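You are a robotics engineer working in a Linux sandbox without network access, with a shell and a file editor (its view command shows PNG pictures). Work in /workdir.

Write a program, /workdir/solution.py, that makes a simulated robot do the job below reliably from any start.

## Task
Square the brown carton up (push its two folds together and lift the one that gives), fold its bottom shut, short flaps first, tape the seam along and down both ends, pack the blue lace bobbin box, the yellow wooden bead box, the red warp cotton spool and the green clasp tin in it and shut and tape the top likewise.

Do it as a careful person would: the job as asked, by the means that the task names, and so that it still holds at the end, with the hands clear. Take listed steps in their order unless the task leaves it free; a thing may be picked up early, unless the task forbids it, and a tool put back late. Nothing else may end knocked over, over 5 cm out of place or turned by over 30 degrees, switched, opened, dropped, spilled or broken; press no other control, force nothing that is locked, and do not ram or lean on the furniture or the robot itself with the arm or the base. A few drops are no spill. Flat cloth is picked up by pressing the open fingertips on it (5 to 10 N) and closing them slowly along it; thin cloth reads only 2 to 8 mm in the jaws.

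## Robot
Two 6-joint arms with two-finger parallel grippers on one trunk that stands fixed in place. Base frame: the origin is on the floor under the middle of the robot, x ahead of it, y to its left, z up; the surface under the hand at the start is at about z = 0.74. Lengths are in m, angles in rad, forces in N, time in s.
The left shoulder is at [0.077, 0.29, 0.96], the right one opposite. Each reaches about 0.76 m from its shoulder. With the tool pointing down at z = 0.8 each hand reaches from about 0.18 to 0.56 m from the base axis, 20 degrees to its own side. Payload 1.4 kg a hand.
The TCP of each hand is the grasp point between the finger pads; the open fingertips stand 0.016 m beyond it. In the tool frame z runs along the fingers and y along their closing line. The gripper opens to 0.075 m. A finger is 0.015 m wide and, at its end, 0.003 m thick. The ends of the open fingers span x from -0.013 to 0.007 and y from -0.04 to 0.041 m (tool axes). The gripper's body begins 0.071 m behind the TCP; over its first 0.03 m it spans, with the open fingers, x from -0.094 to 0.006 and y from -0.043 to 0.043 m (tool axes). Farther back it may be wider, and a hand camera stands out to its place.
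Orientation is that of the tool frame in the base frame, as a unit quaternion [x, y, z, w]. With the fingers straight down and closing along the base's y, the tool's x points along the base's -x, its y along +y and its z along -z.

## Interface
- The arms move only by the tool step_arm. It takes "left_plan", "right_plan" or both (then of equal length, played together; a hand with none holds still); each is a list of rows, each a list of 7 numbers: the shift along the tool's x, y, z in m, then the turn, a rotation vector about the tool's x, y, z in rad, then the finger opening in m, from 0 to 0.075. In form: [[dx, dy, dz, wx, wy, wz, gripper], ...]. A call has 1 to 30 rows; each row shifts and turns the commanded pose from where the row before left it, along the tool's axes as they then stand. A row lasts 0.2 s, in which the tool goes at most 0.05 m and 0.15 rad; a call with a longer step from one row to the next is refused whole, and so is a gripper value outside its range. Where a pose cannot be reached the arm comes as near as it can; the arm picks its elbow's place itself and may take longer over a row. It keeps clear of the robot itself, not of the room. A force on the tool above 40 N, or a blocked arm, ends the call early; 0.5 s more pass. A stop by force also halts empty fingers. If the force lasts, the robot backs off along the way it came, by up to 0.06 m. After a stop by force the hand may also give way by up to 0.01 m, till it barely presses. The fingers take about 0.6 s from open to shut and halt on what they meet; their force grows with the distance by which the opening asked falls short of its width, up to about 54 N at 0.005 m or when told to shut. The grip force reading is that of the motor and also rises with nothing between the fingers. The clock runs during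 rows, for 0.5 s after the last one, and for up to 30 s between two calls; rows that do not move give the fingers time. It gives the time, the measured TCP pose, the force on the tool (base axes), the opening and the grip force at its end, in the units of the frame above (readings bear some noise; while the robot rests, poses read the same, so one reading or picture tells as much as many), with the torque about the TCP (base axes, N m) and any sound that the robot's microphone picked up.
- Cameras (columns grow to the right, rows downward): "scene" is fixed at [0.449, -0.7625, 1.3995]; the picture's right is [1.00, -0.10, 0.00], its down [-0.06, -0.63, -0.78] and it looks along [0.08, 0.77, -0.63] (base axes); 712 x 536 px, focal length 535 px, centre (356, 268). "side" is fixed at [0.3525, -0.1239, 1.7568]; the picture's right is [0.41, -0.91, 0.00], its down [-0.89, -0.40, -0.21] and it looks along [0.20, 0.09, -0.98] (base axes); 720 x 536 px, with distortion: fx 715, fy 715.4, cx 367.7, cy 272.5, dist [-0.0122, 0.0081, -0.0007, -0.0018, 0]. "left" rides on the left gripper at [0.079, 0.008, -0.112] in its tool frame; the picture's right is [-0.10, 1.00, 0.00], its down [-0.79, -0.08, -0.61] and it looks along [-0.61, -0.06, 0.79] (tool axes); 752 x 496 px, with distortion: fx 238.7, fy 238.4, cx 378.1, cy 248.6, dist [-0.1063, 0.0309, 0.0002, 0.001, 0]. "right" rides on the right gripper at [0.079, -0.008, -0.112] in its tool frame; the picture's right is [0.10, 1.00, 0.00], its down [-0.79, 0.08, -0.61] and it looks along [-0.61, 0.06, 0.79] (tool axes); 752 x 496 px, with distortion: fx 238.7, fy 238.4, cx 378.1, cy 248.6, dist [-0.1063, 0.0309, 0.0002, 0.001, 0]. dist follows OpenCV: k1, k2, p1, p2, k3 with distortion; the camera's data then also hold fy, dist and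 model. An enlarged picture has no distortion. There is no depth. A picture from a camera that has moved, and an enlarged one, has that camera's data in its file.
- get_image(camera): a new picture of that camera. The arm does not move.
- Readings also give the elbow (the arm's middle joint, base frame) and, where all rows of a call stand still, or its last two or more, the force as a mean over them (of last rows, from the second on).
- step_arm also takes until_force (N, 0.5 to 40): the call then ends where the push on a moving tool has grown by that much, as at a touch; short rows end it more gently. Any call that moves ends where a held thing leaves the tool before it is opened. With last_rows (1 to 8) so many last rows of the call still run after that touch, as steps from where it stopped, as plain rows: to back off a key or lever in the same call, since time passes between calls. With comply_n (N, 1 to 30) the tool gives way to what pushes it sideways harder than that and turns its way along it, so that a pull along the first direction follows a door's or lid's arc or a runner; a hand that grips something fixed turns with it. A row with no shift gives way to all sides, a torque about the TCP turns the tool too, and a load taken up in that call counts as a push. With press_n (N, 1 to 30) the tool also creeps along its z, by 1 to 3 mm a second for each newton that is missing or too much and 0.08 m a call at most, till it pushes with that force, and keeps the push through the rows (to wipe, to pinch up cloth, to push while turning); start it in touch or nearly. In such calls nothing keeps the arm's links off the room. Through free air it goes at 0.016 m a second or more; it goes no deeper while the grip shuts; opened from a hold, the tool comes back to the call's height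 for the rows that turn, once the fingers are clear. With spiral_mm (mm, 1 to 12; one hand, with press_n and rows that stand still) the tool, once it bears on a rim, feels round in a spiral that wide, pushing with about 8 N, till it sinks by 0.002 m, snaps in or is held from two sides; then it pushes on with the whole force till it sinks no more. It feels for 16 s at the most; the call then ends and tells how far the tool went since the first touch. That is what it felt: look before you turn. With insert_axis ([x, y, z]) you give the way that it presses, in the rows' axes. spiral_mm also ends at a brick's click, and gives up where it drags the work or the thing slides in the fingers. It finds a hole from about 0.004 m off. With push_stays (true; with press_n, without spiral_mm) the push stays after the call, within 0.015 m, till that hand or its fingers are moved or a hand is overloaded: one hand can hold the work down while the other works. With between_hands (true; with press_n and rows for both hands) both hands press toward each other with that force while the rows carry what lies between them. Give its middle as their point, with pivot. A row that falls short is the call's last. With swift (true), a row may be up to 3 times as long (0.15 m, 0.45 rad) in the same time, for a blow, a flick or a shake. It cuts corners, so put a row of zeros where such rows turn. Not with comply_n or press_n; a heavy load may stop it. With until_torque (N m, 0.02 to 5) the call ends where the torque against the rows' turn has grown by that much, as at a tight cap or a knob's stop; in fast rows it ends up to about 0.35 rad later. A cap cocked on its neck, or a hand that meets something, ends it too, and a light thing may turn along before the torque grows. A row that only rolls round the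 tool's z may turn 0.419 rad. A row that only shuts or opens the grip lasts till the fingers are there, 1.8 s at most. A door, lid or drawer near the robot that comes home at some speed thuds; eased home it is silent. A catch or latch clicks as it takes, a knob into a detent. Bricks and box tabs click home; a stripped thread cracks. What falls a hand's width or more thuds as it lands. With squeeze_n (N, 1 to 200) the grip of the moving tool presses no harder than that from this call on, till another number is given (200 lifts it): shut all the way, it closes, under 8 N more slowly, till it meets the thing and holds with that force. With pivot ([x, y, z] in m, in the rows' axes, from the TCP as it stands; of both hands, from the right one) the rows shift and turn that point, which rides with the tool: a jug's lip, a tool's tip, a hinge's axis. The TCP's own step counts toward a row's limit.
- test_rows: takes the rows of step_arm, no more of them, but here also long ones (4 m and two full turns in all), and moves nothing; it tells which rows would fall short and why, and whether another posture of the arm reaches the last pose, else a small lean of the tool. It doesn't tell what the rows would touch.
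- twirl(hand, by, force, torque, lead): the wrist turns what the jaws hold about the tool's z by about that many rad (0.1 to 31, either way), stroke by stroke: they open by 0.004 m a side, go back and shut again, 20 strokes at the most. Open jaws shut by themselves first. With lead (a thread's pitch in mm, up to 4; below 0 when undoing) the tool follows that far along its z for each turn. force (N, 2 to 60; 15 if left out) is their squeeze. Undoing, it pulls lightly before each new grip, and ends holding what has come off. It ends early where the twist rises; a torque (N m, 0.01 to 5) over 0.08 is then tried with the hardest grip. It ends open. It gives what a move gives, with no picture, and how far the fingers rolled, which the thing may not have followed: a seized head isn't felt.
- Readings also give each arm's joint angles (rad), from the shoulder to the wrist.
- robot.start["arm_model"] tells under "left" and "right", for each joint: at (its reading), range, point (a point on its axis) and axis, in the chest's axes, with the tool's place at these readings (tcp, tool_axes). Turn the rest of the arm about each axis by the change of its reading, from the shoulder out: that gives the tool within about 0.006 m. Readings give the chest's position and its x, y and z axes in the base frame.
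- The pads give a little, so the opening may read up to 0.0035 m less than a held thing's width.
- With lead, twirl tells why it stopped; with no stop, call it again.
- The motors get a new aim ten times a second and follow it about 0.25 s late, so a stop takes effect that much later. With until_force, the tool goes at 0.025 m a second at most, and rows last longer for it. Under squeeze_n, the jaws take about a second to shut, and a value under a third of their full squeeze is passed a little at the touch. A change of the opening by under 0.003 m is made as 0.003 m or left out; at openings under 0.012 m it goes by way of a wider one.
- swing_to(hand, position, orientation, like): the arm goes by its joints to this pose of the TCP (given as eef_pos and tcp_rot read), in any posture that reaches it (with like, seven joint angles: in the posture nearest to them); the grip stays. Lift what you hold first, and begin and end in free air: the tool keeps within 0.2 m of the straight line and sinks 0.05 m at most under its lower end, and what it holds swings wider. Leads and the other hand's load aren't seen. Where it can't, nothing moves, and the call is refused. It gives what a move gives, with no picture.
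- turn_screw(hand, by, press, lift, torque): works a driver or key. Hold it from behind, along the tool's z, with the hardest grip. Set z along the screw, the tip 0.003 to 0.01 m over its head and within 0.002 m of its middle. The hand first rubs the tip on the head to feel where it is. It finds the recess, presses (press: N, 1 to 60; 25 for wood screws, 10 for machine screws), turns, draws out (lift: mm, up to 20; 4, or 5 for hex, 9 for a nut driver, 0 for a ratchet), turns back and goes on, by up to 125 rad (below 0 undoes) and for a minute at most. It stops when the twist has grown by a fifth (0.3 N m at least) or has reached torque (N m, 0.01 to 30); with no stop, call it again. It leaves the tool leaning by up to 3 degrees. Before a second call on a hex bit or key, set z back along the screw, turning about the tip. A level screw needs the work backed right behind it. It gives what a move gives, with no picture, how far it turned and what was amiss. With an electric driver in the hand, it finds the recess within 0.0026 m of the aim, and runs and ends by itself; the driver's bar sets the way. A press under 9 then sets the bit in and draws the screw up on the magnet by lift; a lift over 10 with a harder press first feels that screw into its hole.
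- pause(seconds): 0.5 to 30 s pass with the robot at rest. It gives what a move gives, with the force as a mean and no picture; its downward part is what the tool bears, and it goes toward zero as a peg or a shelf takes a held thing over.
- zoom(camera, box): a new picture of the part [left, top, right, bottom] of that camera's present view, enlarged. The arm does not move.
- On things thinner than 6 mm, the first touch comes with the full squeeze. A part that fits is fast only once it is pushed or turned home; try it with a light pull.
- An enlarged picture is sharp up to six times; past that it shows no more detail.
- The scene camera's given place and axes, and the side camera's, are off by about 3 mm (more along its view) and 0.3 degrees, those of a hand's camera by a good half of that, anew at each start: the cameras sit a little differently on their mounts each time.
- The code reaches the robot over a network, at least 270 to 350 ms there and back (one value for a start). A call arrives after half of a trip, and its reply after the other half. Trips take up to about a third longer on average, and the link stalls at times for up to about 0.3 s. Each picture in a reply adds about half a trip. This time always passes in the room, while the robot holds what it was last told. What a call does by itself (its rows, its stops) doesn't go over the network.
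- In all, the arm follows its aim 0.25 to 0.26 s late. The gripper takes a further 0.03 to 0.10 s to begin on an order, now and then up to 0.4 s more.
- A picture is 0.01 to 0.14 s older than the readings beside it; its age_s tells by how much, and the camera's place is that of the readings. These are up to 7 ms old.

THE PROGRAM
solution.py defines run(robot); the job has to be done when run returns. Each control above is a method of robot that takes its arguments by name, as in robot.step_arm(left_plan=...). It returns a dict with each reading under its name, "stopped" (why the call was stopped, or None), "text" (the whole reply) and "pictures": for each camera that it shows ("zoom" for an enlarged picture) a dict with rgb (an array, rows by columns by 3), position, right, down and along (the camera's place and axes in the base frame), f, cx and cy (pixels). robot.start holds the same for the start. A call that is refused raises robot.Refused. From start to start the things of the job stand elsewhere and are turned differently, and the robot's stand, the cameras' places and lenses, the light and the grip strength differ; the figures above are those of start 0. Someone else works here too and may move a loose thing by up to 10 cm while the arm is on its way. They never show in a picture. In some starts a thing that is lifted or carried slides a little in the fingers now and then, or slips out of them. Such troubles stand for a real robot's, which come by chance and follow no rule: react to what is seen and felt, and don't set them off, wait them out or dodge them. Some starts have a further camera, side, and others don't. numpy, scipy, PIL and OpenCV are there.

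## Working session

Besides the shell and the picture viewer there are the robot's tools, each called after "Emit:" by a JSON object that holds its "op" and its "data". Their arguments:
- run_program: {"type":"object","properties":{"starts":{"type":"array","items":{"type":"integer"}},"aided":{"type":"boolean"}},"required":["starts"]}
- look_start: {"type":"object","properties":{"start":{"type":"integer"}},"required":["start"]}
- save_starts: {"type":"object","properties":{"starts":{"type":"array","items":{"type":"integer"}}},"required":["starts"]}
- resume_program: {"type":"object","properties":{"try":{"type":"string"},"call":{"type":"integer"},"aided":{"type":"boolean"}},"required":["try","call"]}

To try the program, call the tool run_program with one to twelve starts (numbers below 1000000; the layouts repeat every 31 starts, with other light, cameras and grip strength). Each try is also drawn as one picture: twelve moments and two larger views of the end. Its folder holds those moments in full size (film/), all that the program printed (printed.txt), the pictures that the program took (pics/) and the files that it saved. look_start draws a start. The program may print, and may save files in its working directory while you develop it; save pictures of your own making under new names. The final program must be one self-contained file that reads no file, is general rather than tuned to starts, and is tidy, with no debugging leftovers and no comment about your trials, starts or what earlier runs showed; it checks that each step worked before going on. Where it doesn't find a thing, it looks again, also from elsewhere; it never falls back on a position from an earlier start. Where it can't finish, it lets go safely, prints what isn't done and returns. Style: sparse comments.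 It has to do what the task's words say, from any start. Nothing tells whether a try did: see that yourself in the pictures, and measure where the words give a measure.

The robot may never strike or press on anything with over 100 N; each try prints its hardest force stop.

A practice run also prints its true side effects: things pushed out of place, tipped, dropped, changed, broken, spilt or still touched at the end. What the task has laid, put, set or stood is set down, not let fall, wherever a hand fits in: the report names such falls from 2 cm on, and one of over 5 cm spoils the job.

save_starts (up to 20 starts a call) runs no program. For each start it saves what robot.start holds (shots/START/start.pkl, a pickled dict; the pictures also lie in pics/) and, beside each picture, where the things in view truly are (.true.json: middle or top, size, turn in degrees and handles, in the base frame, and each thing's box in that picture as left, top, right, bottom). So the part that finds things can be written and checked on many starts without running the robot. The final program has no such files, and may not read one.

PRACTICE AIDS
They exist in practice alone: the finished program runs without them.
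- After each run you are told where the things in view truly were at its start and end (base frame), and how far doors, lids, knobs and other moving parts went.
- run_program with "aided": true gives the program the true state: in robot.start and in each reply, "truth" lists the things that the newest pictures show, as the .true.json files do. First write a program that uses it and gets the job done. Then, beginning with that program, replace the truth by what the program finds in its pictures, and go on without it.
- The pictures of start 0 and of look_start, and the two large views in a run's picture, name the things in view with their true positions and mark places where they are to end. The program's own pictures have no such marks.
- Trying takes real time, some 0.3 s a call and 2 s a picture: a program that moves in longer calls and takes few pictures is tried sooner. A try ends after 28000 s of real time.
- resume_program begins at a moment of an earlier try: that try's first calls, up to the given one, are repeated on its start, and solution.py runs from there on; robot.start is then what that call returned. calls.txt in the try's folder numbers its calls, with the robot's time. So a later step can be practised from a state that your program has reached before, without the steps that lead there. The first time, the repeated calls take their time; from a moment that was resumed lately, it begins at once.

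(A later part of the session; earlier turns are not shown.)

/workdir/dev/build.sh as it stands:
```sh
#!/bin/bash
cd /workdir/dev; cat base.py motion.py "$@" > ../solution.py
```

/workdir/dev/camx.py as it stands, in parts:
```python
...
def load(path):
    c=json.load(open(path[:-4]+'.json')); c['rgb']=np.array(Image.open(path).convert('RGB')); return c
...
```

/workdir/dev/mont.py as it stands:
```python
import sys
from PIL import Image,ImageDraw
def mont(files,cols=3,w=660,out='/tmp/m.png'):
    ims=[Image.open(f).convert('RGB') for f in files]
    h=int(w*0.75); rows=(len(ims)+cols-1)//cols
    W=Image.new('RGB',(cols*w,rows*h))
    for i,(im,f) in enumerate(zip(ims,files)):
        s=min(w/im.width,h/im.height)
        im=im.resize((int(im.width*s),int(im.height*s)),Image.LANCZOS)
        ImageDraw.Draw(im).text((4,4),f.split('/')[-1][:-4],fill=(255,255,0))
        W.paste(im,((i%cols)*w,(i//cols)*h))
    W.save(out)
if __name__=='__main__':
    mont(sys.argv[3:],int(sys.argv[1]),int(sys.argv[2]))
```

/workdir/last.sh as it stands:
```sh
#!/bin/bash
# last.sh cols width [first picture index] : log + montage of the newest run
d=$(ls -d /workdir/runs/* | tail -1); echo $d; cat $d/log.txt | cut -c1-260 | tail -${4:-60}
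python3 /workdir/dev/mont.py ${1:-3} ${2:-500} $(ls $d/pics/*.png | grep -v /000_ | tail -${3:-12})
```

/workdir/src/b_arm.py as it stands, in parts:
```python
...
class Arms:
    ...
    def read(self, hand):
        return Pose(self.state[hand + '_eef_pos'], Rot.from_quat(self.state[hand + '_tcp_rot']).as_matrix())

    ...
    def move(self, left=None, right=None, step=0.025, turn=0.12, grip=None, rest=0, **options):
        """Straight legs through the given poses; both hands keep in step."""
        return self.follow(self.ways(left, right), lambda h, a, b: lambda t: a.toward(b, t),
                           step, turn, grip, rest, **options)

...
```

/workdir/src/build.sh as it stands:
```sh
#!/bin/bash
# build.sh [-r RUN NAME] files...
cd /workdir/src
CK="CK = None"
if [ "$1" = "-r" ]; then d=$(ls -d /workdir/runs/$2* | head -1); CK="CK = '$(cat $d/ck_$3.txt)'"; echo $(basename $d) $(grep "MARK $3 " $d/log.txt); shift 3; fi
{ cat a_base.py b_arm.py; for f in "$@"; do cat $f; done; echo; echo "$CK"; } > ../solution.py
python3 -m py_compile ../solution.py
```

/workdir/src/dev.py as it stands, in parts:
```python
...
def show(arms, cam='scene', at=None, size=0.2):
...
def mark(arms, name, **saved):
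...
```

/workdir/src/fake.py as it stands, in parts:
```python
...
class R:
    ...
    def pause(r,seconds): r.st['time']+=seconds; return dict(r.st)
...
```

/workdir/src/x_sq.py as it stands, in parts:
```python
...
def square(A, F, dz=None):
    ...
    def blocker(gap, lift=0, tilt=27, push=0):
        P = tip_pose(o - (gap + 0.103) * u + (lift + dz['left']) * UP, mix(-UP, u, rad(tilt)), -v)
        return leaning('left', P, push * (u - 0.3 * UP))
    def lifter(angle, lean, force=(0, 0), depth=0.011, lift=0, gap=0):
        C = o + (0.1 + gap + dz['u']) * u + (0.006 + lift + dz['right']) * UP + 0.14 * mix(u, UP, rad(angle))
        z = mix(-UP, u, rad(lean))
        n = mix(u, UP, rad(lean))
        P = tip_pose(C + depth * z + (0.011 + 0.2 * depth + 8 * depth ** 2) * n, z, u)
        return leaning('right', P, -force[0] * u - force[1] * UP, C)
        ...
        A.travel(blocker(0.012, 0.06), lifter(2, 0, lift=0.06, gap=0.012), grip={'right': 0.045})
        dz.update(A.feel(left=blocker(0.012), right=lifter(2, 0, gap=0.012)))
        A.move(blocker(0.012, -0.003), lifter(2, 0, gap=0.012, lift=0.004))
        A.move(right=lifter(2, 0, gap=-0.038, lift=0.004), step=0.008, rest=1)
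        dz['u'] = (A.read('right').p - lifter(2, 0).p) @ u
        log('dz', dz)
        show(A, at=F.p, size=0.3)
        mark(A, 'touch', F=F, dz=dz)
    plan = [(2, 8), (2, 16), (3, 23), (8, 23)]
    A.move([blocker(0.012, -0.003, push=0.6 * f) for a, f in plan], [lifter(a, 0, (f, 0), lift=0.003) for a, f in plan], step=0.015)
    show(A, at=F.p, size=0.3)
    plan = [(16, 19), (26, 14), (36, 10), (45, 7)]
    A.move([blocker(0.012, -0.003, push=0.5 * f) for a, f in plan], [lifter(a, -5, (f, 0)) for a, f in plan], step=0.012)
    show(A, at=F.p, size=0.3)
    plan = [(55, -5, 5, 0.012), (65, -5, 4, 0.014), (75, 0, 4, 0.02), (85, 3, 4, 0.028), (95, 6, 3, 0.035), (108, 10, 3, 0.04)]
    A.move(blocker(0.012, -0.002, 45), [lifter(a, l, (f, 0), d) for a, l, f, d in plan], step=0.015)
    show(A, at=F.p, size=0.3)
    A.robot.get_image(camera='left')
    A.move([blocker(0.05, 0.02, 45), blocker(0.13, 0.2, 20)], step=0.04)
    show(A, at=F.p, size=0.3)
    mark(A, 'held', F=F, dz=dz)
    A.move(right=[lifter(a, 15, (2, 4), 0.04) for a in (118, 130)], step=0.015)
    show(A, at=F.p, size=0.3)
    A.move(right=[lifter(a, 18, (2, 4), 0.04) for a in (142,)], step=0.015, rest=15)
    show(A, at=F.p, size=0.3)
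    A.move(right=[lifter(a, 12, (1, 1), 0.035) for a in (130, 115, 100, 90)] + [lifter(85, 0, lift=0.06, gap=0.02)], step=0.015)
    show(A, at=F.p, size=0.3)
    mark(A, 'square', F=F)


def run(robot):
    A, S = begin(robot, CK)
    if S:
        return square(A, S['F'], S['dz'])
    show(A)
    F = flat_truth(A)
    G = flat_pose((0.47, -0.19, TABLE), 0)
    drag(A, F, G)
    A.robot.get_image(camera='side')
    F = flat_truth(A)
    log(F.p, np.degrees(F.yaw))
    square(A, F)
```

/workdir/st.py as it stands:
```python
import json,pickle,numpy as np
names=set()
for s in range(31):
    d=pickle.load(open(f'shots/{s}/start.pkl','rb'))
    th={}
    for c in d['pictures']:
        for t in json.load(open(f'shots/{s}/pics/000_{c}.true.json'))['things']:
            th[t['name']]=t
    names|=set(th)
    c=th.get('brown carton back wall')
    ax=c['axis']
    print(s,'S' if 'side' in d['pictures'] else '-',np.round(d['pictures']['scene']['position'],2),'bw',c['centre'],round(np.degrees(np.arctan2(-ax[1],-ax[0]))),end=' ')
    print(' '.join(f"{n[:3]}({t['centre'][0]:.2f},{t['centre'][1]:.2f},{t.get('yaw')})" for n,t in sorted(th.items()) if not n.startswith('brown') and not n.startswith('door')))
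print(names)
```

View /workdir/start0/pics/000_scene.png

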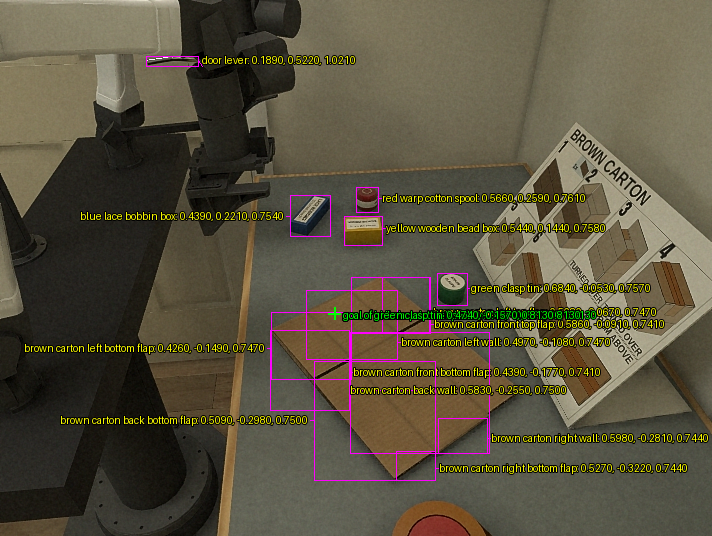

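```bash
cd /workdir; ./last.sh 3 500 9 70; cat shots/24/pics/000_scene.true.json | python3 -c "
import json,sys
d=json.load(sys.stdin)
for t in d['things']: print(t)
print([k for k in d])"
```

```text
/workdir/runs/023_start24
   PIC1 bb=0 bt=0 bw=178 fb=0 ft=0 lb=0 lt=0 lw=2 carton[0.395, -0.1, 0.741] -90.0 0 pe gun[0.414, -0.486, 0.769] 10.0 0
#2 t3 l [374 -66 826] e[1 1 1|-0 -0 0] F[-4 5 1] o0.0 
#2 t3 r [371 -271 824] e[-1 -1 -1|-0 0 -0] F[2 1 -0] o0.0 
#3 t4 l [374 -67 769] e[1 0 2|0 -0 0] F[-2 2 1] o0.0 
#3 t4 r [372 -270 769] e[0 0 1|-0 -0 -0] F[0 -0 2] o0.0 
   !!MARGIN left -10.1 row 18 [44. 85. 14. 69. 90. -1.]
#4 t9 l [438 -94 786] e[-21 -4 21|-3 0 -1] F[-3 -1 28] o0.0 ["left hand out of reach, approached as far as the arm can: row 16 (row 16: the arm can't take that pose from th"]
#4 t9 r [425 -285 767] e[-34 8 1|1 3 1] F[-6 2 5] o0.0 
   !!MARGIN left -9.3 row 2 [45. 78. 14. 76. 90. -0.]
#5 t10 l [427 -83 766] e[-21 4 -59|0 3 -1] F[-3 -1 8] o0.0 ["left hand out of reach, approached as far as the arm can: row 1 (row 1: the arm can't take that pose from this"]
#5 t10 r [444 -288 783] e[-2 2 -42|0 -1 0] F[4 0 -2] o0.0 
[ 0.4399 -0.181   0.74  ] 1.7183580016554572
   !!MARGIN left 0.8 row 0 [44. 80. 22. 68. 86.  3.]
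#9 t16 l [434 11 814] e[0 -0 -0|0 0 -0] F[4 -2 -2] o0.0 
#9 t16 r [445 -377 814] e[-0 0 -2|0 -0 -0] F[4 1 -2] o45.0 
#10 t18 l [434 11 764] e[-0 -1 1|0 -0 -0] F[0 0 2] o0.0 
#10 t18 r [446 -377 765] e[-0 0 1|0 -0 -0] F[-1 1 2] o45.0 
#11 t19 l [433 10 758] e[-1 -1 6|-0 0 -0] F[-3 5 9] o0.0 
#11 t19 r [446 -377 755] e[-0 -0 1|0 -0 -0] F[-1 1 2] o45.0 
#12 t20 r [445 -377 754] e[-1 -0 5|0 -0 -0] F[-2 2 12] o45.0 
#13 t21 r [445 -377 753] e[-1 -0 9|-0 0 -0] F[-1 4 22] o45.0 
#14 t22 l [434 10 759] e[-1 -1 4|-1 0 -0] F[0 2 6] o0.0 
#14 t22 r [445 -377 755] e[-0 -0 -2|-0 -0 -0] F[-3 1 -0] o45.0 
#15 t25 r [444 -339 758] e[-0 -12 1|-3 0 0] F[-1 -6 -1] o45.0 
dz {'left': np.float64(0.004143895612986226), 'right': np.float64(-0.003285929538350163), 'u': np.float64(-0.026356183843729356)}
   PIC16 bt=0 bw=178 fb=0 ft=0 lb=0 lt=0 lw=2 rb=0 rt=-0 carton[0.438, -0.09, 0.741] -88.0 0 pe gun[0.414, -0.486, 0.769] 10.0 0
#17 t27 r [444 -339 758] e[0 -12 1|-3 0 0] F[-1 -6 0] o45.0 
== MARK touch call 17
#18 t29 l [433 8 760] e[-3 26 -10|7 1 0] F[-2 16 6] o0.0 
#18 t29 r [444 -331 768] e[2 -60 3|-17 -1 -1] F[1 -20 -1] o45.0 
   PIC19 bt=0 bw=174 fb=0 ft=0 lb=0 lt=0 lw=6 rb=0 rt=-0 carton[0.438, -0.088, 0.742] -89.0 0 pe gun[0.414, -0.486, 0.769] 10.0 0
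#20 t32 l [433 11 759] e[-2 8 1|1 0 -0] F[5 5 6] o0.0 
#20 t32 r [444 -301 846] e[0 -23 3|-6 -0 -0] F[2 -6 3] o45.0 
   PIC21 bt=0 bw=138 fb=0 ft=0 lb=0 lt=0 lw=42 rb=0 rt=-0 rw=42 carton[0.438, -0.088, 0.742] -88.0 0
#22 t36 l [432 19 757] e[-2 4 4|0 1 -0] F[0 7 7] o0.0 
#22 t36 r [440 -214 891] e[-0 -44 35|-14 -1 2] F[0 -8 27] o44.7 
   PIC23 bb=0 bt=0 bw=98 ft=0 lb=0 lt=0 lw=82 rb=0 rt=-0 rw=82 carton[0.438, -0.087, 0.744] -89.0 1
#25 t40 l [430 128 957] e[-1 0 -2|-1 0 0] F[0 -1 -1] o0.0 
   PIC26 bb=0 bt=0 bw=99 ft=0 lb=0 lt=0 lw=81 rb=0 rt=-0 rw=81 carton[0.438, -0.087, 0.741] -89.0 0
#27 t41 r [440 -213 891] e[-0 -44 35|-14 -1 2] F[1 -6 27] o45.0 
== MARK held call 27
#28 t43 r [437 -186 896] e[-1 -61 66|-19 -1 5] F[-2 -1 1] o45.0 ['stopped in row 4 (right hand): the force on the tool passed its limit at 45 N (the readings are from after the']
   PIC29 bb=0 bt=0 bw=142 fb=0 ft=0 lt=0 lw=38 rb=0 rt=-0 rw=38 carton[0.43, -0.05, 0.741] -88.0 0
#30 t49 r [438 -97 807] e[1 8 -3|2 0 -0] F[-3 -3 1] o45.0 
   PIC31 bb=0 bt=0 bw=162 fb=0 ft=0 lt=0 lw=18 rb=0 rt=-0 rw=18 carton[0.436, -0.01, 0.741] -93.0 0
#32 t54 r [440 -227 934] e[-1 4 -14|2 -0 -1] F[-2 -0 -2] o45.0 
   PIC33 bb=0 bt=0 bw=161 fb=0 lb=0 lt=0 lw=19 rb=0 rt=-0 rw=19 carton[0.436, -0.01, 0.741] -93.0 0
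#34 t56 r [441 -227 934] e[-0 4 -13|2 -0 -1] F[-0 1 -1] o45.0 
== MARK square call 34
{'name': 'brown carton', 'centre': [0.395, -0.1, 0.741], 'size': [0.2, 0.1, 0.003], 'yaw': -90.0, 'tilt': 0, 'foot_top_z': [0.74, 0.743]}
{'name': 'blue lace bobbin box', 'centre': [0.352, 0.221, 0.754], 'size': [0.115, 0.04, 0.028], 'yaw': -176.0, 'tilt': 0, 'foot_top_z': [0.74, 0.768], 'box': [376, 175, 428, 214]}
{'name': 'brown carton inside', 'top': [0.35, -0.1, 0.813], 'size': [0.188, 0.128], 'yaw': -90.0}
{'name': 'yellow wooden bead box', 'centre': [0.601, 0.135, 0.758], 'size': [0.075, 0.05, 0.036], 'yaw': -154.0, 'tilt': 0, 'foot_top_z': [0.74, 0.776], 'box': [460, 256, 501, 290]}
{'name': 'red warp cotton spool', 'centre': [0.259, 0.109, 0.761], 'size': [0.047, 0.047, 0.043], 'yaw': -59.0, 'tilt': 0, 'foot_top_z': [0.74, 0.783], 'box': [337, 192, 350, 218]}
{'name': 'green clasp tin', 'centre': [0.489, 0.201, 0.757], 'size': [0.049, 0.049, 0.035], 'yaw': -168.0, 'tilt': 0, 'foot_top_z': [0.74, 0.775], 'box': [437, 213, 462, 240]}
{'name': 'brown carton left bottom flap', 'centre': [0.313, -0.07, 0.747], 'handles': [[0.286, -0.092, 0.748]], 'moves': 'turns', 'axis': [0.0, -1.0, 0.03], 'pivot': [0.348, -0.07, 0.747], 'now': 0.0, 'shut_open': [90.0, 0.0], 'box': [276, 246, 342, 306]}
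{'name': 'brown carton front bottom flap', 'centre': [0.31, -0.1, 0.741], 'handles': [[0.282, -0.068, 0.741]], 'moves': 'turns', 'axis': [0.0, 1.0, 0.0], 'pivot': [0.345, -0.1, 0.741], 'now': 0.0, 'shut_open': [90.0, 0.0], 'box': [274, 246, 316, 307]}
{'name': 'brown carton left wall', 'centre': [0.395, -0.07, 0.747], 'moves': 'turns', 'axis': [-1.0, 0.0, 0.0], 'pivot': [0.395, -0.14, 0.748], 'now': 2.0, 'shut_open': [90.0, 0.0], 'box': [302, 261, 380, 332]}
{'name': 'brown carton back bottom flap', 'centre': [0.309, -0.24, 0.75], 'handles': [[0.282, -0.272, 0.75]], 'moves': 'turns', 'axis': [0.0, -1.0, 0.0], 'pivot': [0.345, -0.24, 0.75], 'now': 0.0, 'shut_open': [90.0, 0.0], 'box': [204, 290, 299, 384]}
{'name': 'brown carton back wall', 'centre': [0.395, -0.24, 0.75], 'moves': 'turns', 'axis': [-1.0, 0.0, 0.0], 'pivot': [0.395, -0.34, 0.748], 'now': 178.0, 'shut_open': [90.0, 0.0], 'box': [230, 306, 340, 418]}
{'name': 'brown carton left top flap', 'centre': [0.477, -0.07, 0.747], 'handles': [[0.504, -0.07, 0.747]], 'moves': 'turns', 'axis': [0.0, 1.0, -0.03], 'pivot': [0.441, -0.07, 0.747], 'now': 0.0, 'shut_open': [90.0, 0.0], 'box': [340, 284, 408, 352]}
{'name': 'brown carton front top flap', 'centre': [0.48, -0.1, 0.741], 'handles': [[0.508, -0.1, 0.741]], 'moves': 'turns', 'axis': [0.0, -1.0, 0.0], 'pivot': [0.445, -0.1, 0.741], 'now': 0.0, 'shut_open': [90.0, 0.0], 'box': [341, 302, 409, 379]}
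{'name': 'brown carton back top flap', 'centre': [0.48, -0.24, 0.75], 'handles': [[0.508, -0.24, 0.75]], 'moves': 'turns', 'axis': [0.0, 1.0, 0.0], 'pivot': [0.445, -0.24, 0.75], 'now': 0.0, 'shut_open': [90.0, 0.0], 'box': [274, 335, 369, 441]}
{'name': 'red tape gun', 'centre': [0.414, -0.486, 0.769], 'size': [0.307, 0.125, 0.058], 'yaw': 10.0, 'tilt': 0, 'foot_top_z': [0.74, 0.798], 'handles': [[0.325, -0.519, 0.769]], 'box': [109, 439, 261, 536]}
{'name': 'door lever', 'centre': [0.089, 0.522, 1.021], 'handles': [[0.058, 0.444, 1.022]], 'moves': 'turns', 'axis': [0.0, -1.0, 0.0], 'pivot': [0.128, 0.502, 1.02], 'now': -0.0, 'shut_open': [0.0, 40.0], 'box': [361, 0, 386, 8]}
['time_s', 'things']
```

View /tmp/m.png

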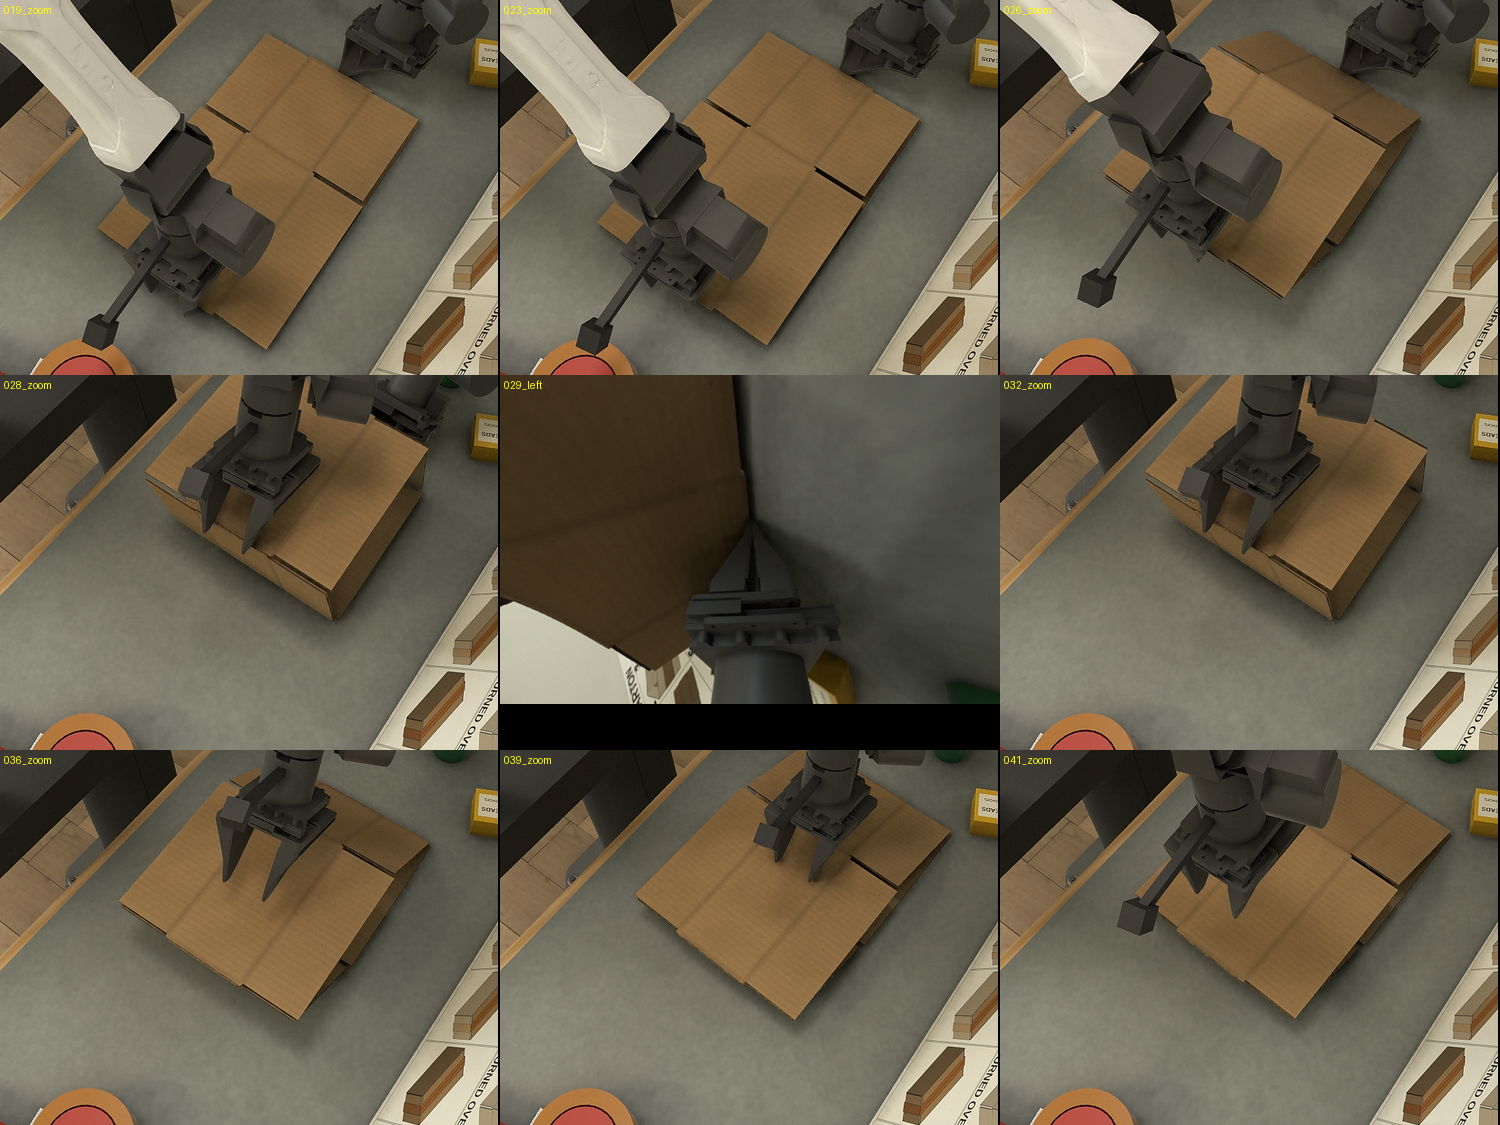

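```bash
cd /workdir; ls pics dev; cat dev/camx.py; python3 st.py | head -40
```

```text
dev:
base.py
bot0.py
build.sh
camx.py
cmd.py
exp1.py
exp2.py
exp3.py
kin.py
lib.py
mont.py
motion.py
resume.py
search1.py
stiff.py

pics:
import numpy as np,cv2,json
from PIL import Image
def load(path):
    c=json.load(open(path[:-4]+'.json')); c['rgb']=np.array(Image.open(path).convert('RGB')); return c
def proj(c,P):
    P=np.asarray(P,float)-np.array(c['position']); A=np.array([c['right'],c['down'],c['along']])
    q=P@A.T; x=q[...,0]/q[...,2]; y=q[...,1]/q[...,2]
    if 'dist' in c:
        k1,k2,p1,p2,k3=c['dist']; r=x*x+y*y; g=1+k1*r+k2*r*r+k3*r**3
        x,y=x*g+2*p1*x*y+p2*(r+2*x*x),y*g+p1*(r+2*y*y)+2*p2*x*y
    return np.stack([c['f']*x+c['cx'],c.get('fy',c['f'])*y+c['cy']],-1)
def rect(c,o,u,v,ur,vr,res,grid=0.01):
    U,V=np.meshgrid(np.arange(ur[0],ur[1],res),np.arange(vr[1],vr[0],-res))
    P=np.array(o)+U[...,None]*np.array(u)+V[...,None]*np.array(v)
    m=proj(c,P).astype(np.float32)
    im=cv2.remap(c['rgb'],m[...,0],m[...,1],cv2.INTER_CUBIC)
    ov=im.copy()
    if grid:
        for k in range(int(np.ceil(ur[0]/grid)),int(ur[1]/grid)+1):
            x=int((k*grid-ur[0])/res); cv2.line(ov,(x,0),(x,im.shape[0]),(0,255,255),1)
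            if k%2==0: cv2.putText(im,str(round(k*grid*1000)),(x+1,10),0,0.35,(255,255,0))
        for k in range(int(np.ceil(vr[0]/grid)),int(vr[1]/grid)+1):
            y=int((vr[1]-k*grid)/res); cv2.line(ov,(0,y),(im.shape[1],y),(0,255,255),1)
            if k%2==0: cv2.putText(im,str(round(k*grid*1000)),(0,y),0,0.35,(255,255,0))
        im=cv2.addWeighted(im,0.8,ov,0.2,0)
    return im
0 S [ 0.45 -0.76  1.4 ] bw [0.583, -0.255, 0.75] 30 blu(0.44,0.22,-117.0) gre(0.68,-0.05,-70.0) red(0.57,0.26,95.0) yel(0.54,0.14,-2.0)
1 S [ 0.34 -0.68  1.57] bw [0.416, -0.253, 0.75] -10 blu(0.45,0.21,10.0) gre(0.53,0.12,14.0) red(0.37,0.14,-70.0) yel(0.62,0.05,-94.0)
2 S [ 0.21 -0.6   1.51] bw [0.333, -0.136, 0.75] -37 blu(0.32,0.30,145.0) gre(0.48,0.27,-60.0) red(0.42,0.18,88.0) yel(0.55,0.17,-116.0)
3 S [ 0.23 -1.    1.58] bw [0.523, -0.194, 0.75] 15 blu(0.41,0.13,-137.0) gre(0.50,0.24,-32.0) red(0.56,0.11,-31.0) yel(0.70,0.04,40.0)
4 S [ 0.37 -0.76  1.41] bw [0.494, -0.27, 0.75] -11 blu(0.64,0.07,88.0) gre(0.55,0.24,-101.0) red(0.44,0.15,-101.0) yel(0.66,0.19,109.0)
5 S [-0.13 -1.3   1.75] bw [0.413, -0.235, 0.75] -17 blu(0.41,0.17,71.0) gre(0.54,0.20,111.0) red(0.55,0.10,39.0) yel(0.64,-0.00,157.0)
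6 S [ 0.16 -0.7   1.36] bw [0.445, -0.19, 0.75] 0 blu(0.37,0.21,80.0) gre(0.47,0.11,-9.0) red(0.58,0.09,24.0) yel(0.63,0.24,33.0)
7 S [ 0.15 -0.85  1.88] bw [0.495, -0.29, 0.75] 0 blu(0.33,0.07,-85.0) gre(0.46,0.21,23.0) red(0.53,-0.00,175.0) yel(0.61,0.13,71.0)
8 S [ 0.27 -0.69  1.32] bw [0.428, -0.165, 0.75] -27 blu(0.48,0.26,-93.0) gre(0.42,0.13,24.0) red(0.68,0.24,-90.0) yel(0.57,0.17,-28.0)
9 S [ 0.18 -1.04  1.59] bw [0.507, -0.204, 0.75] 40 blu(0.32,0.10,-13.0) gre(0.61,0.03,39.0) red(0.46,0.13,-90.0) yel(0.35,0.19,14.0)
10 S [ 0.3  -0.8   1.43] bw [0.445, -0.264, 0.75] 15 blu(0.42,0.16,-23.0) gre(0.66,0.02,-102.0) red(0.62,0.12,-64.0) yel(0.48,0.04,31.0)
11 S [ 0.   -0.65  1.34] bw [0.413, -0.191, 0.75] 28 blu(0.34,0.13,88.0) gre(0.43,0.09,-116.0) red(0.41,0.25,-138.0) yel(0.51,0.15,-101.0)
12 S [ 0.33 -0.61  1.54] bw [0.431, -0.273, 0.75] -14 blu(0.64,0.04,-128.0) gre(0.49,0.28,159.0) red(0.63,0.24,159.0) yel(0.52,0.07,40.0)
13 S [ 0.1  -0.54  1.42] bw [0.47, -0.155, 0.75] -6 blu(0.74,0.23,-136.0) gre(0.57,0.17,-127.0) red(0.36,0.24,152.0) yel(0.55,0.38,141.0)
14 S [0.76 0.42 1.54] bw [0.517, -0.217, 0.75] -1 blu(0.43,0.11,13.0) gre(0.42,0.20,7.0) red(0.61,-0.44,-1.0) red(0.70,0.19,-1.0) yel(0.54,0.11,-75.0)
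15 S [ 0.21 -0.65  1.55] bw [0.426, -0.208, 0.75] -18 blu(0.31,0.17,81.0) gre(0.52,0.21,-103.0) red(0.42,0.13,-64.0) yel(0.59,0.20,-84.0)
16 S [ 0.34 -0.72  1.34] bw [0.504, -0.245, 0.75] -4 blu(0.46,0.17,-130.0) gre(0.60,0.07,-155.0) red(0.62,0.30,109.0) yel(0.60,0.17,-123.0)
17 S [-0.23 -0.95  1.51] bw [0.446, -0.283, 0.75] 25 blu(0.38,0.10,76.0) gre(0.55,0.14,13.0) red(0.47,-0.50,16.0) red(0.62,-0.10,-52.0) yel(0.48,0.03,-54.0)
18 S [ 0.23 -0.72  1.52] bw [0.419, -0.257, 0.75] -59 blu(0.36,0.07,94.0) gre(0.41,0.19,-77.0) red(0.54,0.13,-39.0) yel(0.58,0.02,20.0)
19 S [-0.06 -0.81  1.4 ] bw [0.249, -0.291, 0.75] -63 blu(0.62,0.06,108.0) gre(0.48,0.02,-154.0) red(0.34,-0.00,-71.0) yel(0.57,-0.07,-60.0)
20 S [ 0.18 -0.58  1.53] bw [0.526, -0.186, 0.75] 38 blu(0.39,0.22,-151.0) gre(0.45,0.12,43.0) red(0.60,0.13,-28.0) yel(0.58,0.24,-93.0)
21 S [ 0.19 -0.65  1.4 ] bw [0.495, -0.14, 0.75] 0 blu(0.37,0.20,99.0) gre(0.68,0.20,8.0) red(0.51,0.15,149.0) yel(0.52,0.28,-80.0)
22 S [ 0.23 -0.76  1.82] bw [0.409, -0.224, 0.75] 9 blu(0.36,0.19,101.0) gre(0.60,0.30,81.0) red(0.50,0.13,-48.0) yel(0.38,0.34,86.0)
23 S [ 0.09 -0.59  1.33] bw [0.399, -0.143, 0.75] 2 blu(0.33,0.26,-83.0) gre(0.65,0.12,12.0) red(0.50,0.29,161.0) yel(0.46,0.37,-13.0)
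24 S [ 0.71 -0.44  1.62] bw [0.395, -0.24, 0.75] 0 blu(0.35,0.22,-176.0) gre(0.49,0.20,-168.0) red(0.41,-0.49,10.0) red(0.26,0.11,-59.0) yel(0.60,0.14,-154.0)
25 S [ 0.62 -0.58  1.48] bw [0.431, -0.199, 0.75] 11 blu(0.41,0.27,134.0) gre(0.56,0.23,-91.0) red(0.39,0.16,-52.0) yel(0.58,0.13,-104.0)
26 S [ 0.63 -0.55  1.54] bw [0.534, -0.125, 0.75] 68 blu(0.34,0.32,39.0) gre(0.60,0.25,48.0) red(0.46,0.13,41.0) yel(0.51,0.25,67.0)
27 S [ 0.79 -0.66  1.37] bw [0.462, -0.084, 0.75] -3 blu(0.44,0.24,-130.0) gre(0.72,0.13,-51.0) red(0.54,0.26,105.0) yel(0.66,0.26,-20.0)
28 S [ 0.71 -0.39  1.6 ] bw [0.515, -0.184, 0.75] 10 blu(0.38,0.17,-75.0) gre(0.38,0.30,79.0) red(0.51,-0.42,-11.0) red(0.46,0.12,93.0) yel(0.61,0.33,-130.0)
29 S [ 0.66 -0.52  1.63] bw [0.573, -0.007, 0.75] 105 blu(0.34,0.20,-113.0) gre(0.42,0.35,96.0) red(0.54,-0.38,11.0) red(0.56,0.25,-72.0) yel(0.45,0.24,31.0)
30 S [ 0.14 -0.68  1.43] bw [0.302, -0.115, 0.75] -3 blu(0.36,0.20,11.0) gre(0.43,0.31,-46.0) red(0.54,0.26,150.0) yel(0.49,0.11,-91.0)
{'brown carton', 'brown carton right top flap', 'brown carton left top flap', 'door lever', 'brown carton left wall', 'brown carton right wall', 'yellow wooden bead box', 'brown carton left bottom flap', 'brown carton front top flap', 'blue lace bobbin box', 'brown carton back top flap', 'red tape gun', 'brown carton back wall', 'brown carton back bottom flap', 'green clasp tin', 'red warp cotton spool', 'brown carton right bottom flap', 'door', 'brown carton inside', 'brown carton front bottom flap'}
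```

```bash
cd /workdir; python3 dev/mont.py 2 760 shots/19/pics/000_scene.png shots/5/pics/000_scene.png shots/23/pics/000_scene.png shots/17/pics/000_scene.png; ls runs; ls runs/015_start17/pics runs/003*/pics
```

```text
002_start1
004_start17
005_start29
006_start27
007_start27
008_start27
009_start27
010_start27
011_start27
012_start27
013_start27
014_start27
015_start17
016_start17
017_start17
018_start17
019_start27
020_start27
021_start27
022_start27
023_start24
runs/015_start17/pics:
000_left.json
000_left.png
000_right.json
000_right.png
000_scene.json
000_scene.png
000_side.json
000_side.png
005_zoom.json
005_zoom.png
012_zoom.json
012_zoom.png
015_zoom.json
015_zoom.png
018_zoom.json
018_zoom.png
021_zoom.json
021_zoom.png
027_zoom.json
027_zoom.png
032_zoom.json
032_zoom.png
036_zoom.json
036_zoom.pngls: cannot access 'runs/003*/pics': No such file or directory
```

View /tmp/m.png

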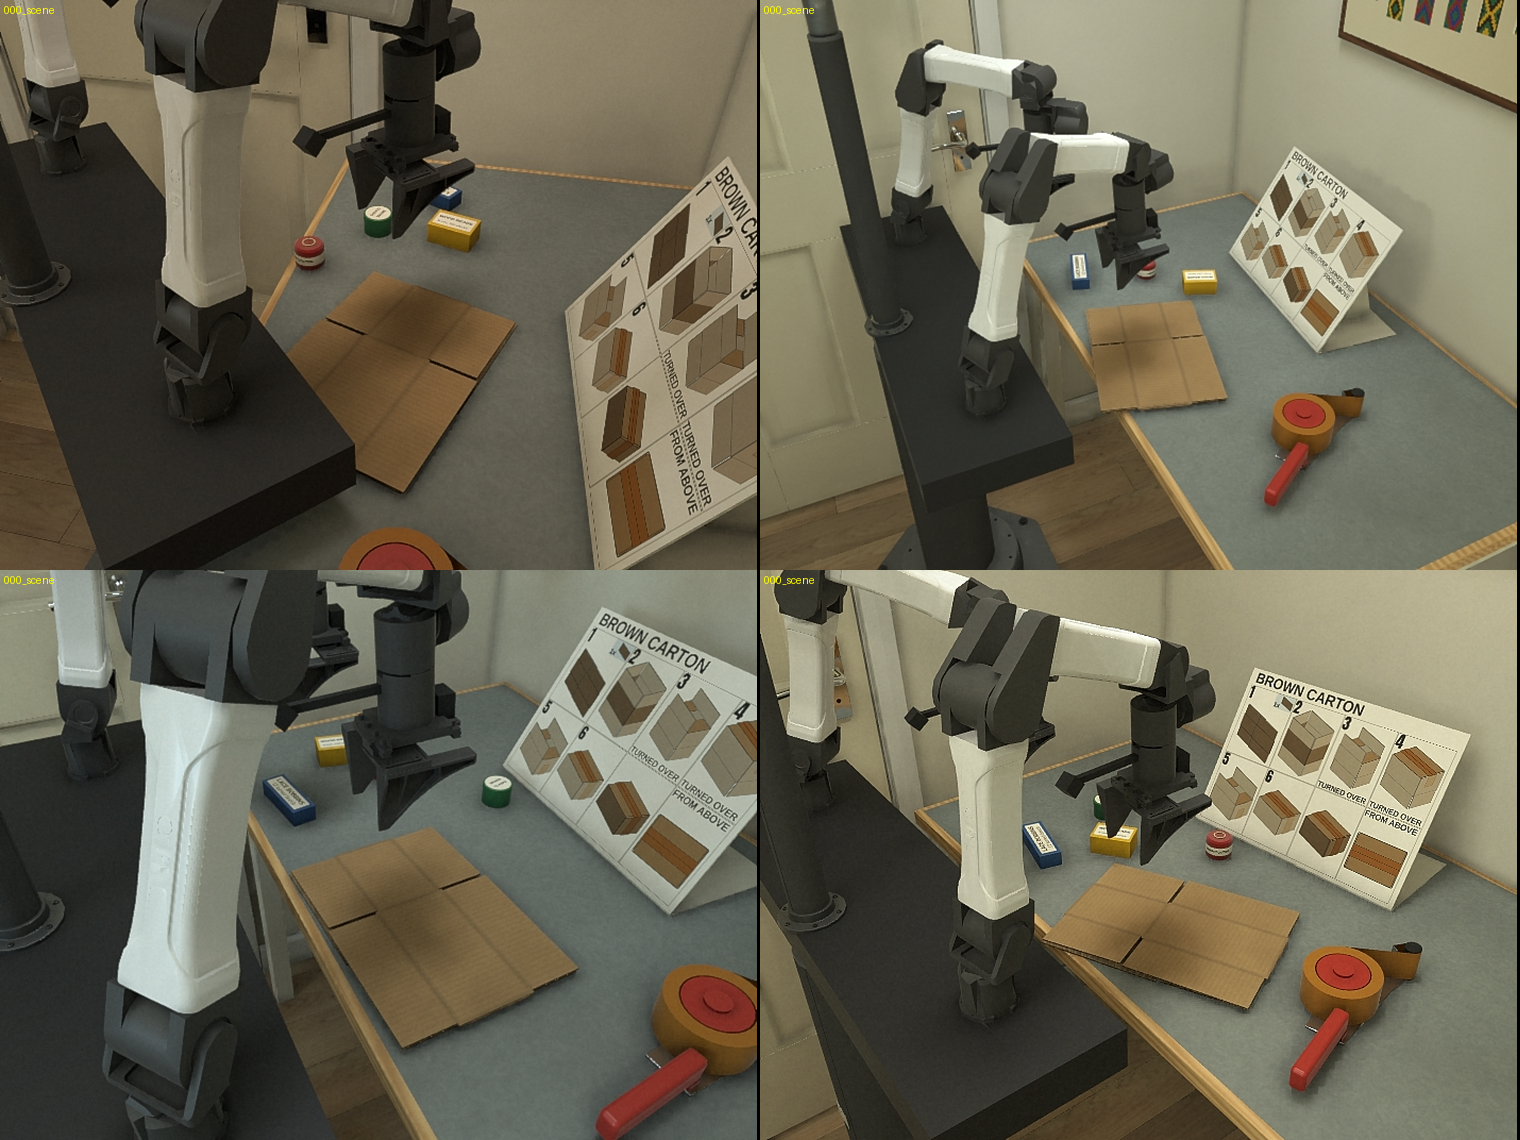

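```bash
cd /workdir/src; python3 - <<'E'
s=open('x_sq.py').read()
a=s.index("    plan = [(2, 8), (2, 16)")
b=s.index("def run(robot)")
s=s[:a]+'''    plan = [(2, 8), (2, 16), (3, 23), (8, 23)]
    A.move([blocker(0.012, -0.003, push=0.6 * f) for a, f in plan], [lifter(a, 0, (f, 0), lift=0.003) for a, f in plan], step=0.015)
    plan = [(16, 19), (26, 14), (36, 10), (45, 7)]
    A.move([blocker(0.012, -0.003, push=0.5 * f) for a, f in plan], [lifter(a, -5, (f, 0)) for a, f in plan], step=0.012)
    mark(A, 'half', F=F, dz=dz)
    plan = [(55, -3, 6, 1), (65, 2, 5.5, 3), (75, 8, 5, 6), (85, 12, 4.5, 8)]
    A.move(blocker(0.012, -0.002, 45), [lifter(a, l, (f, d)) for a, l, f, d in plan], step=0.015)
    show(A, at=F.p, size=0.3)
    A.move([blocker(0.05, 0.02, 45), blocker(0.13, 0.2, 20)], step=0.04)
    for plan in [(95, 15, 3.5, 9), (105, 18, 2.5, 9)], [(115, 20, 1.5, 9), (125, 22, 1, 8)], [(135, 25, 1, 7), (143, 25, 1, 6)]:
        A.move(right=[lifter(a, l, (f, d)) for a, l, f, d in plan], step=0.012)
        show(A, at=F.p, size=0.3)
    A.robot.pause(seconds=4)
    A.move(right=[lifter(a, 20, (1, d)) for a, d in ((130, 5), (115, 5), (100, 4), (90, 2))] + [lifter(85, 0, lift=0.06, gap=0.02)], step=0.015)
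    show(A, at=F.p, size=0.3)
    mark(A, 'square', F=F)


'''+s[b:]
open('x_sq.py','w').write(s)
E
./build.sh -r 023 touch dev.py x_sq.py; python3 fake.py 24
```

```text
023_start24 == MARK touch call 17
== MARK half call 19
   !!MARGIN right 1.1 row 3 [ 41.  69.  39.  87. 106. -48.]
== MARK square call 32
#32 t23 r [441 -231 947] e[0 0 0|0 -0 -0] F[0 -1 -0] o45.0 ['']
```

Emit:
{"op": "resume_program", "data": {"try": "023_start24", "call": 17, "aided": true}}

```text
start 24: the program ran to its end; ended at 54 s after 15 calls; force stops 1, the hardest at 40 N; side effects: none; picture: runs/024_start24/film.png
truly, at the start (base frame, m): brown carton middle [0.395, -0.1, 0.741], turned -90.0 degrees; blue lace bobbin box middle [0.352, 0.221, 0.754], turned -176.0 degrees; brown carton inside top [0.35, -0.1, 0.813], turned -90.0 degrees; yellow wooden bead box middle [0.601, 0.135, 0.758], turned -154.0 degrees; red warp cotton spool middle [0.259, 0.109, 0.761], turned -59.0 degrees; green clasp tin middle [0.489, 0.201, 0.757], turned -168.0 degrees; brown carton left bottom flap middle [0.313, -0.07, 0.747], turned to 0.0 degrees (shut 90.0, open 0.0); brown carton front bottom flap middle [0.31, -0.1, 0.741], turned to 0.0 degrees (shut 90.0, open 0.0); brown carton left wall middle [0.395, -0.07, 0.747], turned to 2.0 degrees (shut 90.0, open 0.0); brown carton back bottom flap middle [0.309, -0.24, 0.75], turned to 0.0 degrees (shut 90.0, open 0.0); brown carton back wall middle [0.395, -0.24, 0.75], turned to 178.0 degrees (shut 90.0, open 0.0); brown carton left top flap middle [0.477, -0.07, 0.747], turned to 0.0 degrees (shut 90.0, open 0.0); brown carton front top flap middle [0.48, -0.1, 0.741], turned to 0.0 degrees (shut 90.0, open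 0.0); brown carton back top flap middle [0.48, -0.24, 0.75], turned to 0.0 degrees (shut 90.0, open 0.0); red tape gun middle [0.414, -0.486, 0.769], turned 10.0 degrees; door lever middle [0.089, 0.522, 1.021], turned to -0.0 degrees (shut 0.0, open 40.0)
truly, at the end (base frame, m): brown carton middle [0.439, -0.08, 0.741], turned -89.0 degrees; blue lace bobbin box middle [0.352, 0.221, 0.754], turned -176.0 degrees; brown carton inside top [0.395, -0.081, 0.813], turned -89.0 degrees; yellow wooden bead box middle [0.601, 0.135, 0.758], turned -154.0 degrees; red warp cotton spool middle [0.259, 0.109, 0.761], turned -59.0 degrees; green clasp tin middle [0.489, 0.201, 0.757], turned -168.0 degrees; brown carton right wall middle [0.442, -0.18, 0.813], turned to 91.2 degrees (shut 90.0, open 0.0); brown carton right bottom flap middle [0.36, -0.182, 0.813], turned to 0.0 degrees (shut 90.0, open 0.0); brown carton right top flap middle [0.524, -0.178, 0.813], turned to -0.0 degrees (shut 90.0, open 0.0); brown carton back wall middle [0.439, -0.077, 0.885], turned to 88.8 degrees (shut 90.0, open 0.0); brown carton left wall middle [0.437, 0.023, 0.813], turned to 91.2 degrees (shut 90.0, open 0.0); brown carton back bottom flap middle [0.354, -0.079, 0.885], turned to 0.0 degrees (shut 90.0, open 0.0); brown carton back top flap middle [0.524, -0.075, 0.885], turned to 0.0 degrees (shut 90.0, open 0.0); brown carton left bottom flap middle [0.355, 0.021, 0.813], turned to 0.0 degrees (shut 90.0, open 0.0); brown carton left top flap middle [0.519, 0.025, 0.813], turned to 0.0 degrees (shut 90.0, open 0.0); brown carton front bottom flap middle [0.354, -0.082, 0.742], turned to 0.2 degrees (shut 90.0, open 0.0)
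truly, parts that move: brown carton left bottom flap turns from 90 (shut) to 0 (open) degrees: 0 at the start, 0 to 0 on the way, 0 at the end; brown carton front bottom flap turns from 90 (shut) to 0 (open) degrees: 0 at the start, 0 to 0.2 on the way, 0.2 at the end; brown carton left wall turns from 90 (shut) to 0 (open) degrees: 2 at the start, 2 to 135.1 on the way, 91.2 at the end; brown carton back bottom flap turns from 90 (shut) to 0 (open) degrees: 0 at the start, 0 to 0 on the way, 0 at the end; brown carton back wall turns from 90 (shut) to 0 (open) degrees: 178 at the start, 45 to 178 on the way, 88.8 at the end; brown carton left top flap turns from 90 (shut) to 0 (open) degrees: 0 at the start, 0 to 0 on the way, 0 at the end; brown carton front top flap turns from 90 (shut) to 0 (open) degrees: 0 at the start, 0 to 0.2 on the way, 0.2 at the end; brown carton back top flap turns from 90 (shut) to 0 (open) degrees: 0 at the start, 0 to 0 on the way, 0 at the end
```

```bash
cd /workdir; ./last.sh 3 450 6 40
```

```text
/workdir/runs/024_start24
#18 t29 l [433 8 759] e[-3 26 -10|7 1 0] F[-4 16 6] o0.0 
#18 t29 r [444 -332 768] e[2 -61 3|-17 -1 -1] F[4 -20 -2] o45.0 
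#19 t31 l [433 11 759] e[-2 8 0|1 1 -0] F[-1 6 4] o0.0 
#19 t31 r [444 -301 846] e[0 -23 3|-6 -0 -0] F[0 -8 1] o45.0 
== MARK half call 19
#20 t34 l [432 18 758] e[-2 3 4|0 1 -0] F[-0 6 7] o0.0 
#20 t34 r [441 -211 892] e[1 -19 14|-5 -1 1] F[-2 -5 12] o45.0 
   PIC21 bb=0 bt=0 bw=94 fb=0 lb=0 lt=0 lw=86 rb=0 rt=-0 rw=86 carton[0.438, -0.088, 0.744] -89.0 1
#22 t37 l [430 128 956] e[-0 0 -3|-1 0 0] F[0 -1 -2] o0.0 
#23 t38 r [439 -151 882] e[1 -5 8|-2 -1 1] F[-4 0 5] o45.0 
   PIC24 bb=0 bt=0 bw=67 fb=0 ft=0 lb=0 lw=114 rb=0 rt=-0 rw=114 carton[0.438, -0.085, 0.741] -89.0 0
#25 t41 r [436 -107 857] e[-0 -2 2|-0 0 0] F[-6 -5 -0] o45.0 
   PIC26 bb=0 bt=0 bw=47 fb=0 ft=0 lb=0 lw=133 rb=0 rt=-0 rw=133 carton[0.437, -0.083, 0.741] -89.0 0
   !!MARGIN right 1.1 row 3 [ 41.  69.  39.  87. 106. -48.]
#27 t43 r [438 -96 852] e[2 -21 25|-6 -1 2] F[-12 -15 19] o45.5 
   PIC28 bb=0 bt=0 bw=45 fb=0 ft=0 lb=0 lw=135 rb=0 rt=-0 rw=135 carton[0.439, -0.081, 0.741] -89.0 0
#30 t53 r [441 -232 945] e[-0 -1 -2|-0 0 -0] F[-2 -0 -2] o45.0 
   PIC31 bb=0 bt=0 bw=89 fb=0 lb=0 lt=0 lw=91 rb=0 rt=-0 rw=91 carton[0.439, -0.08, 0.741] -89.0 0
#32 t54 r [441 -232 946] e[-0 -1 -2|-0 -0 -0] F[0 -0 -2] o45.0 
== MARK square call 32
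```

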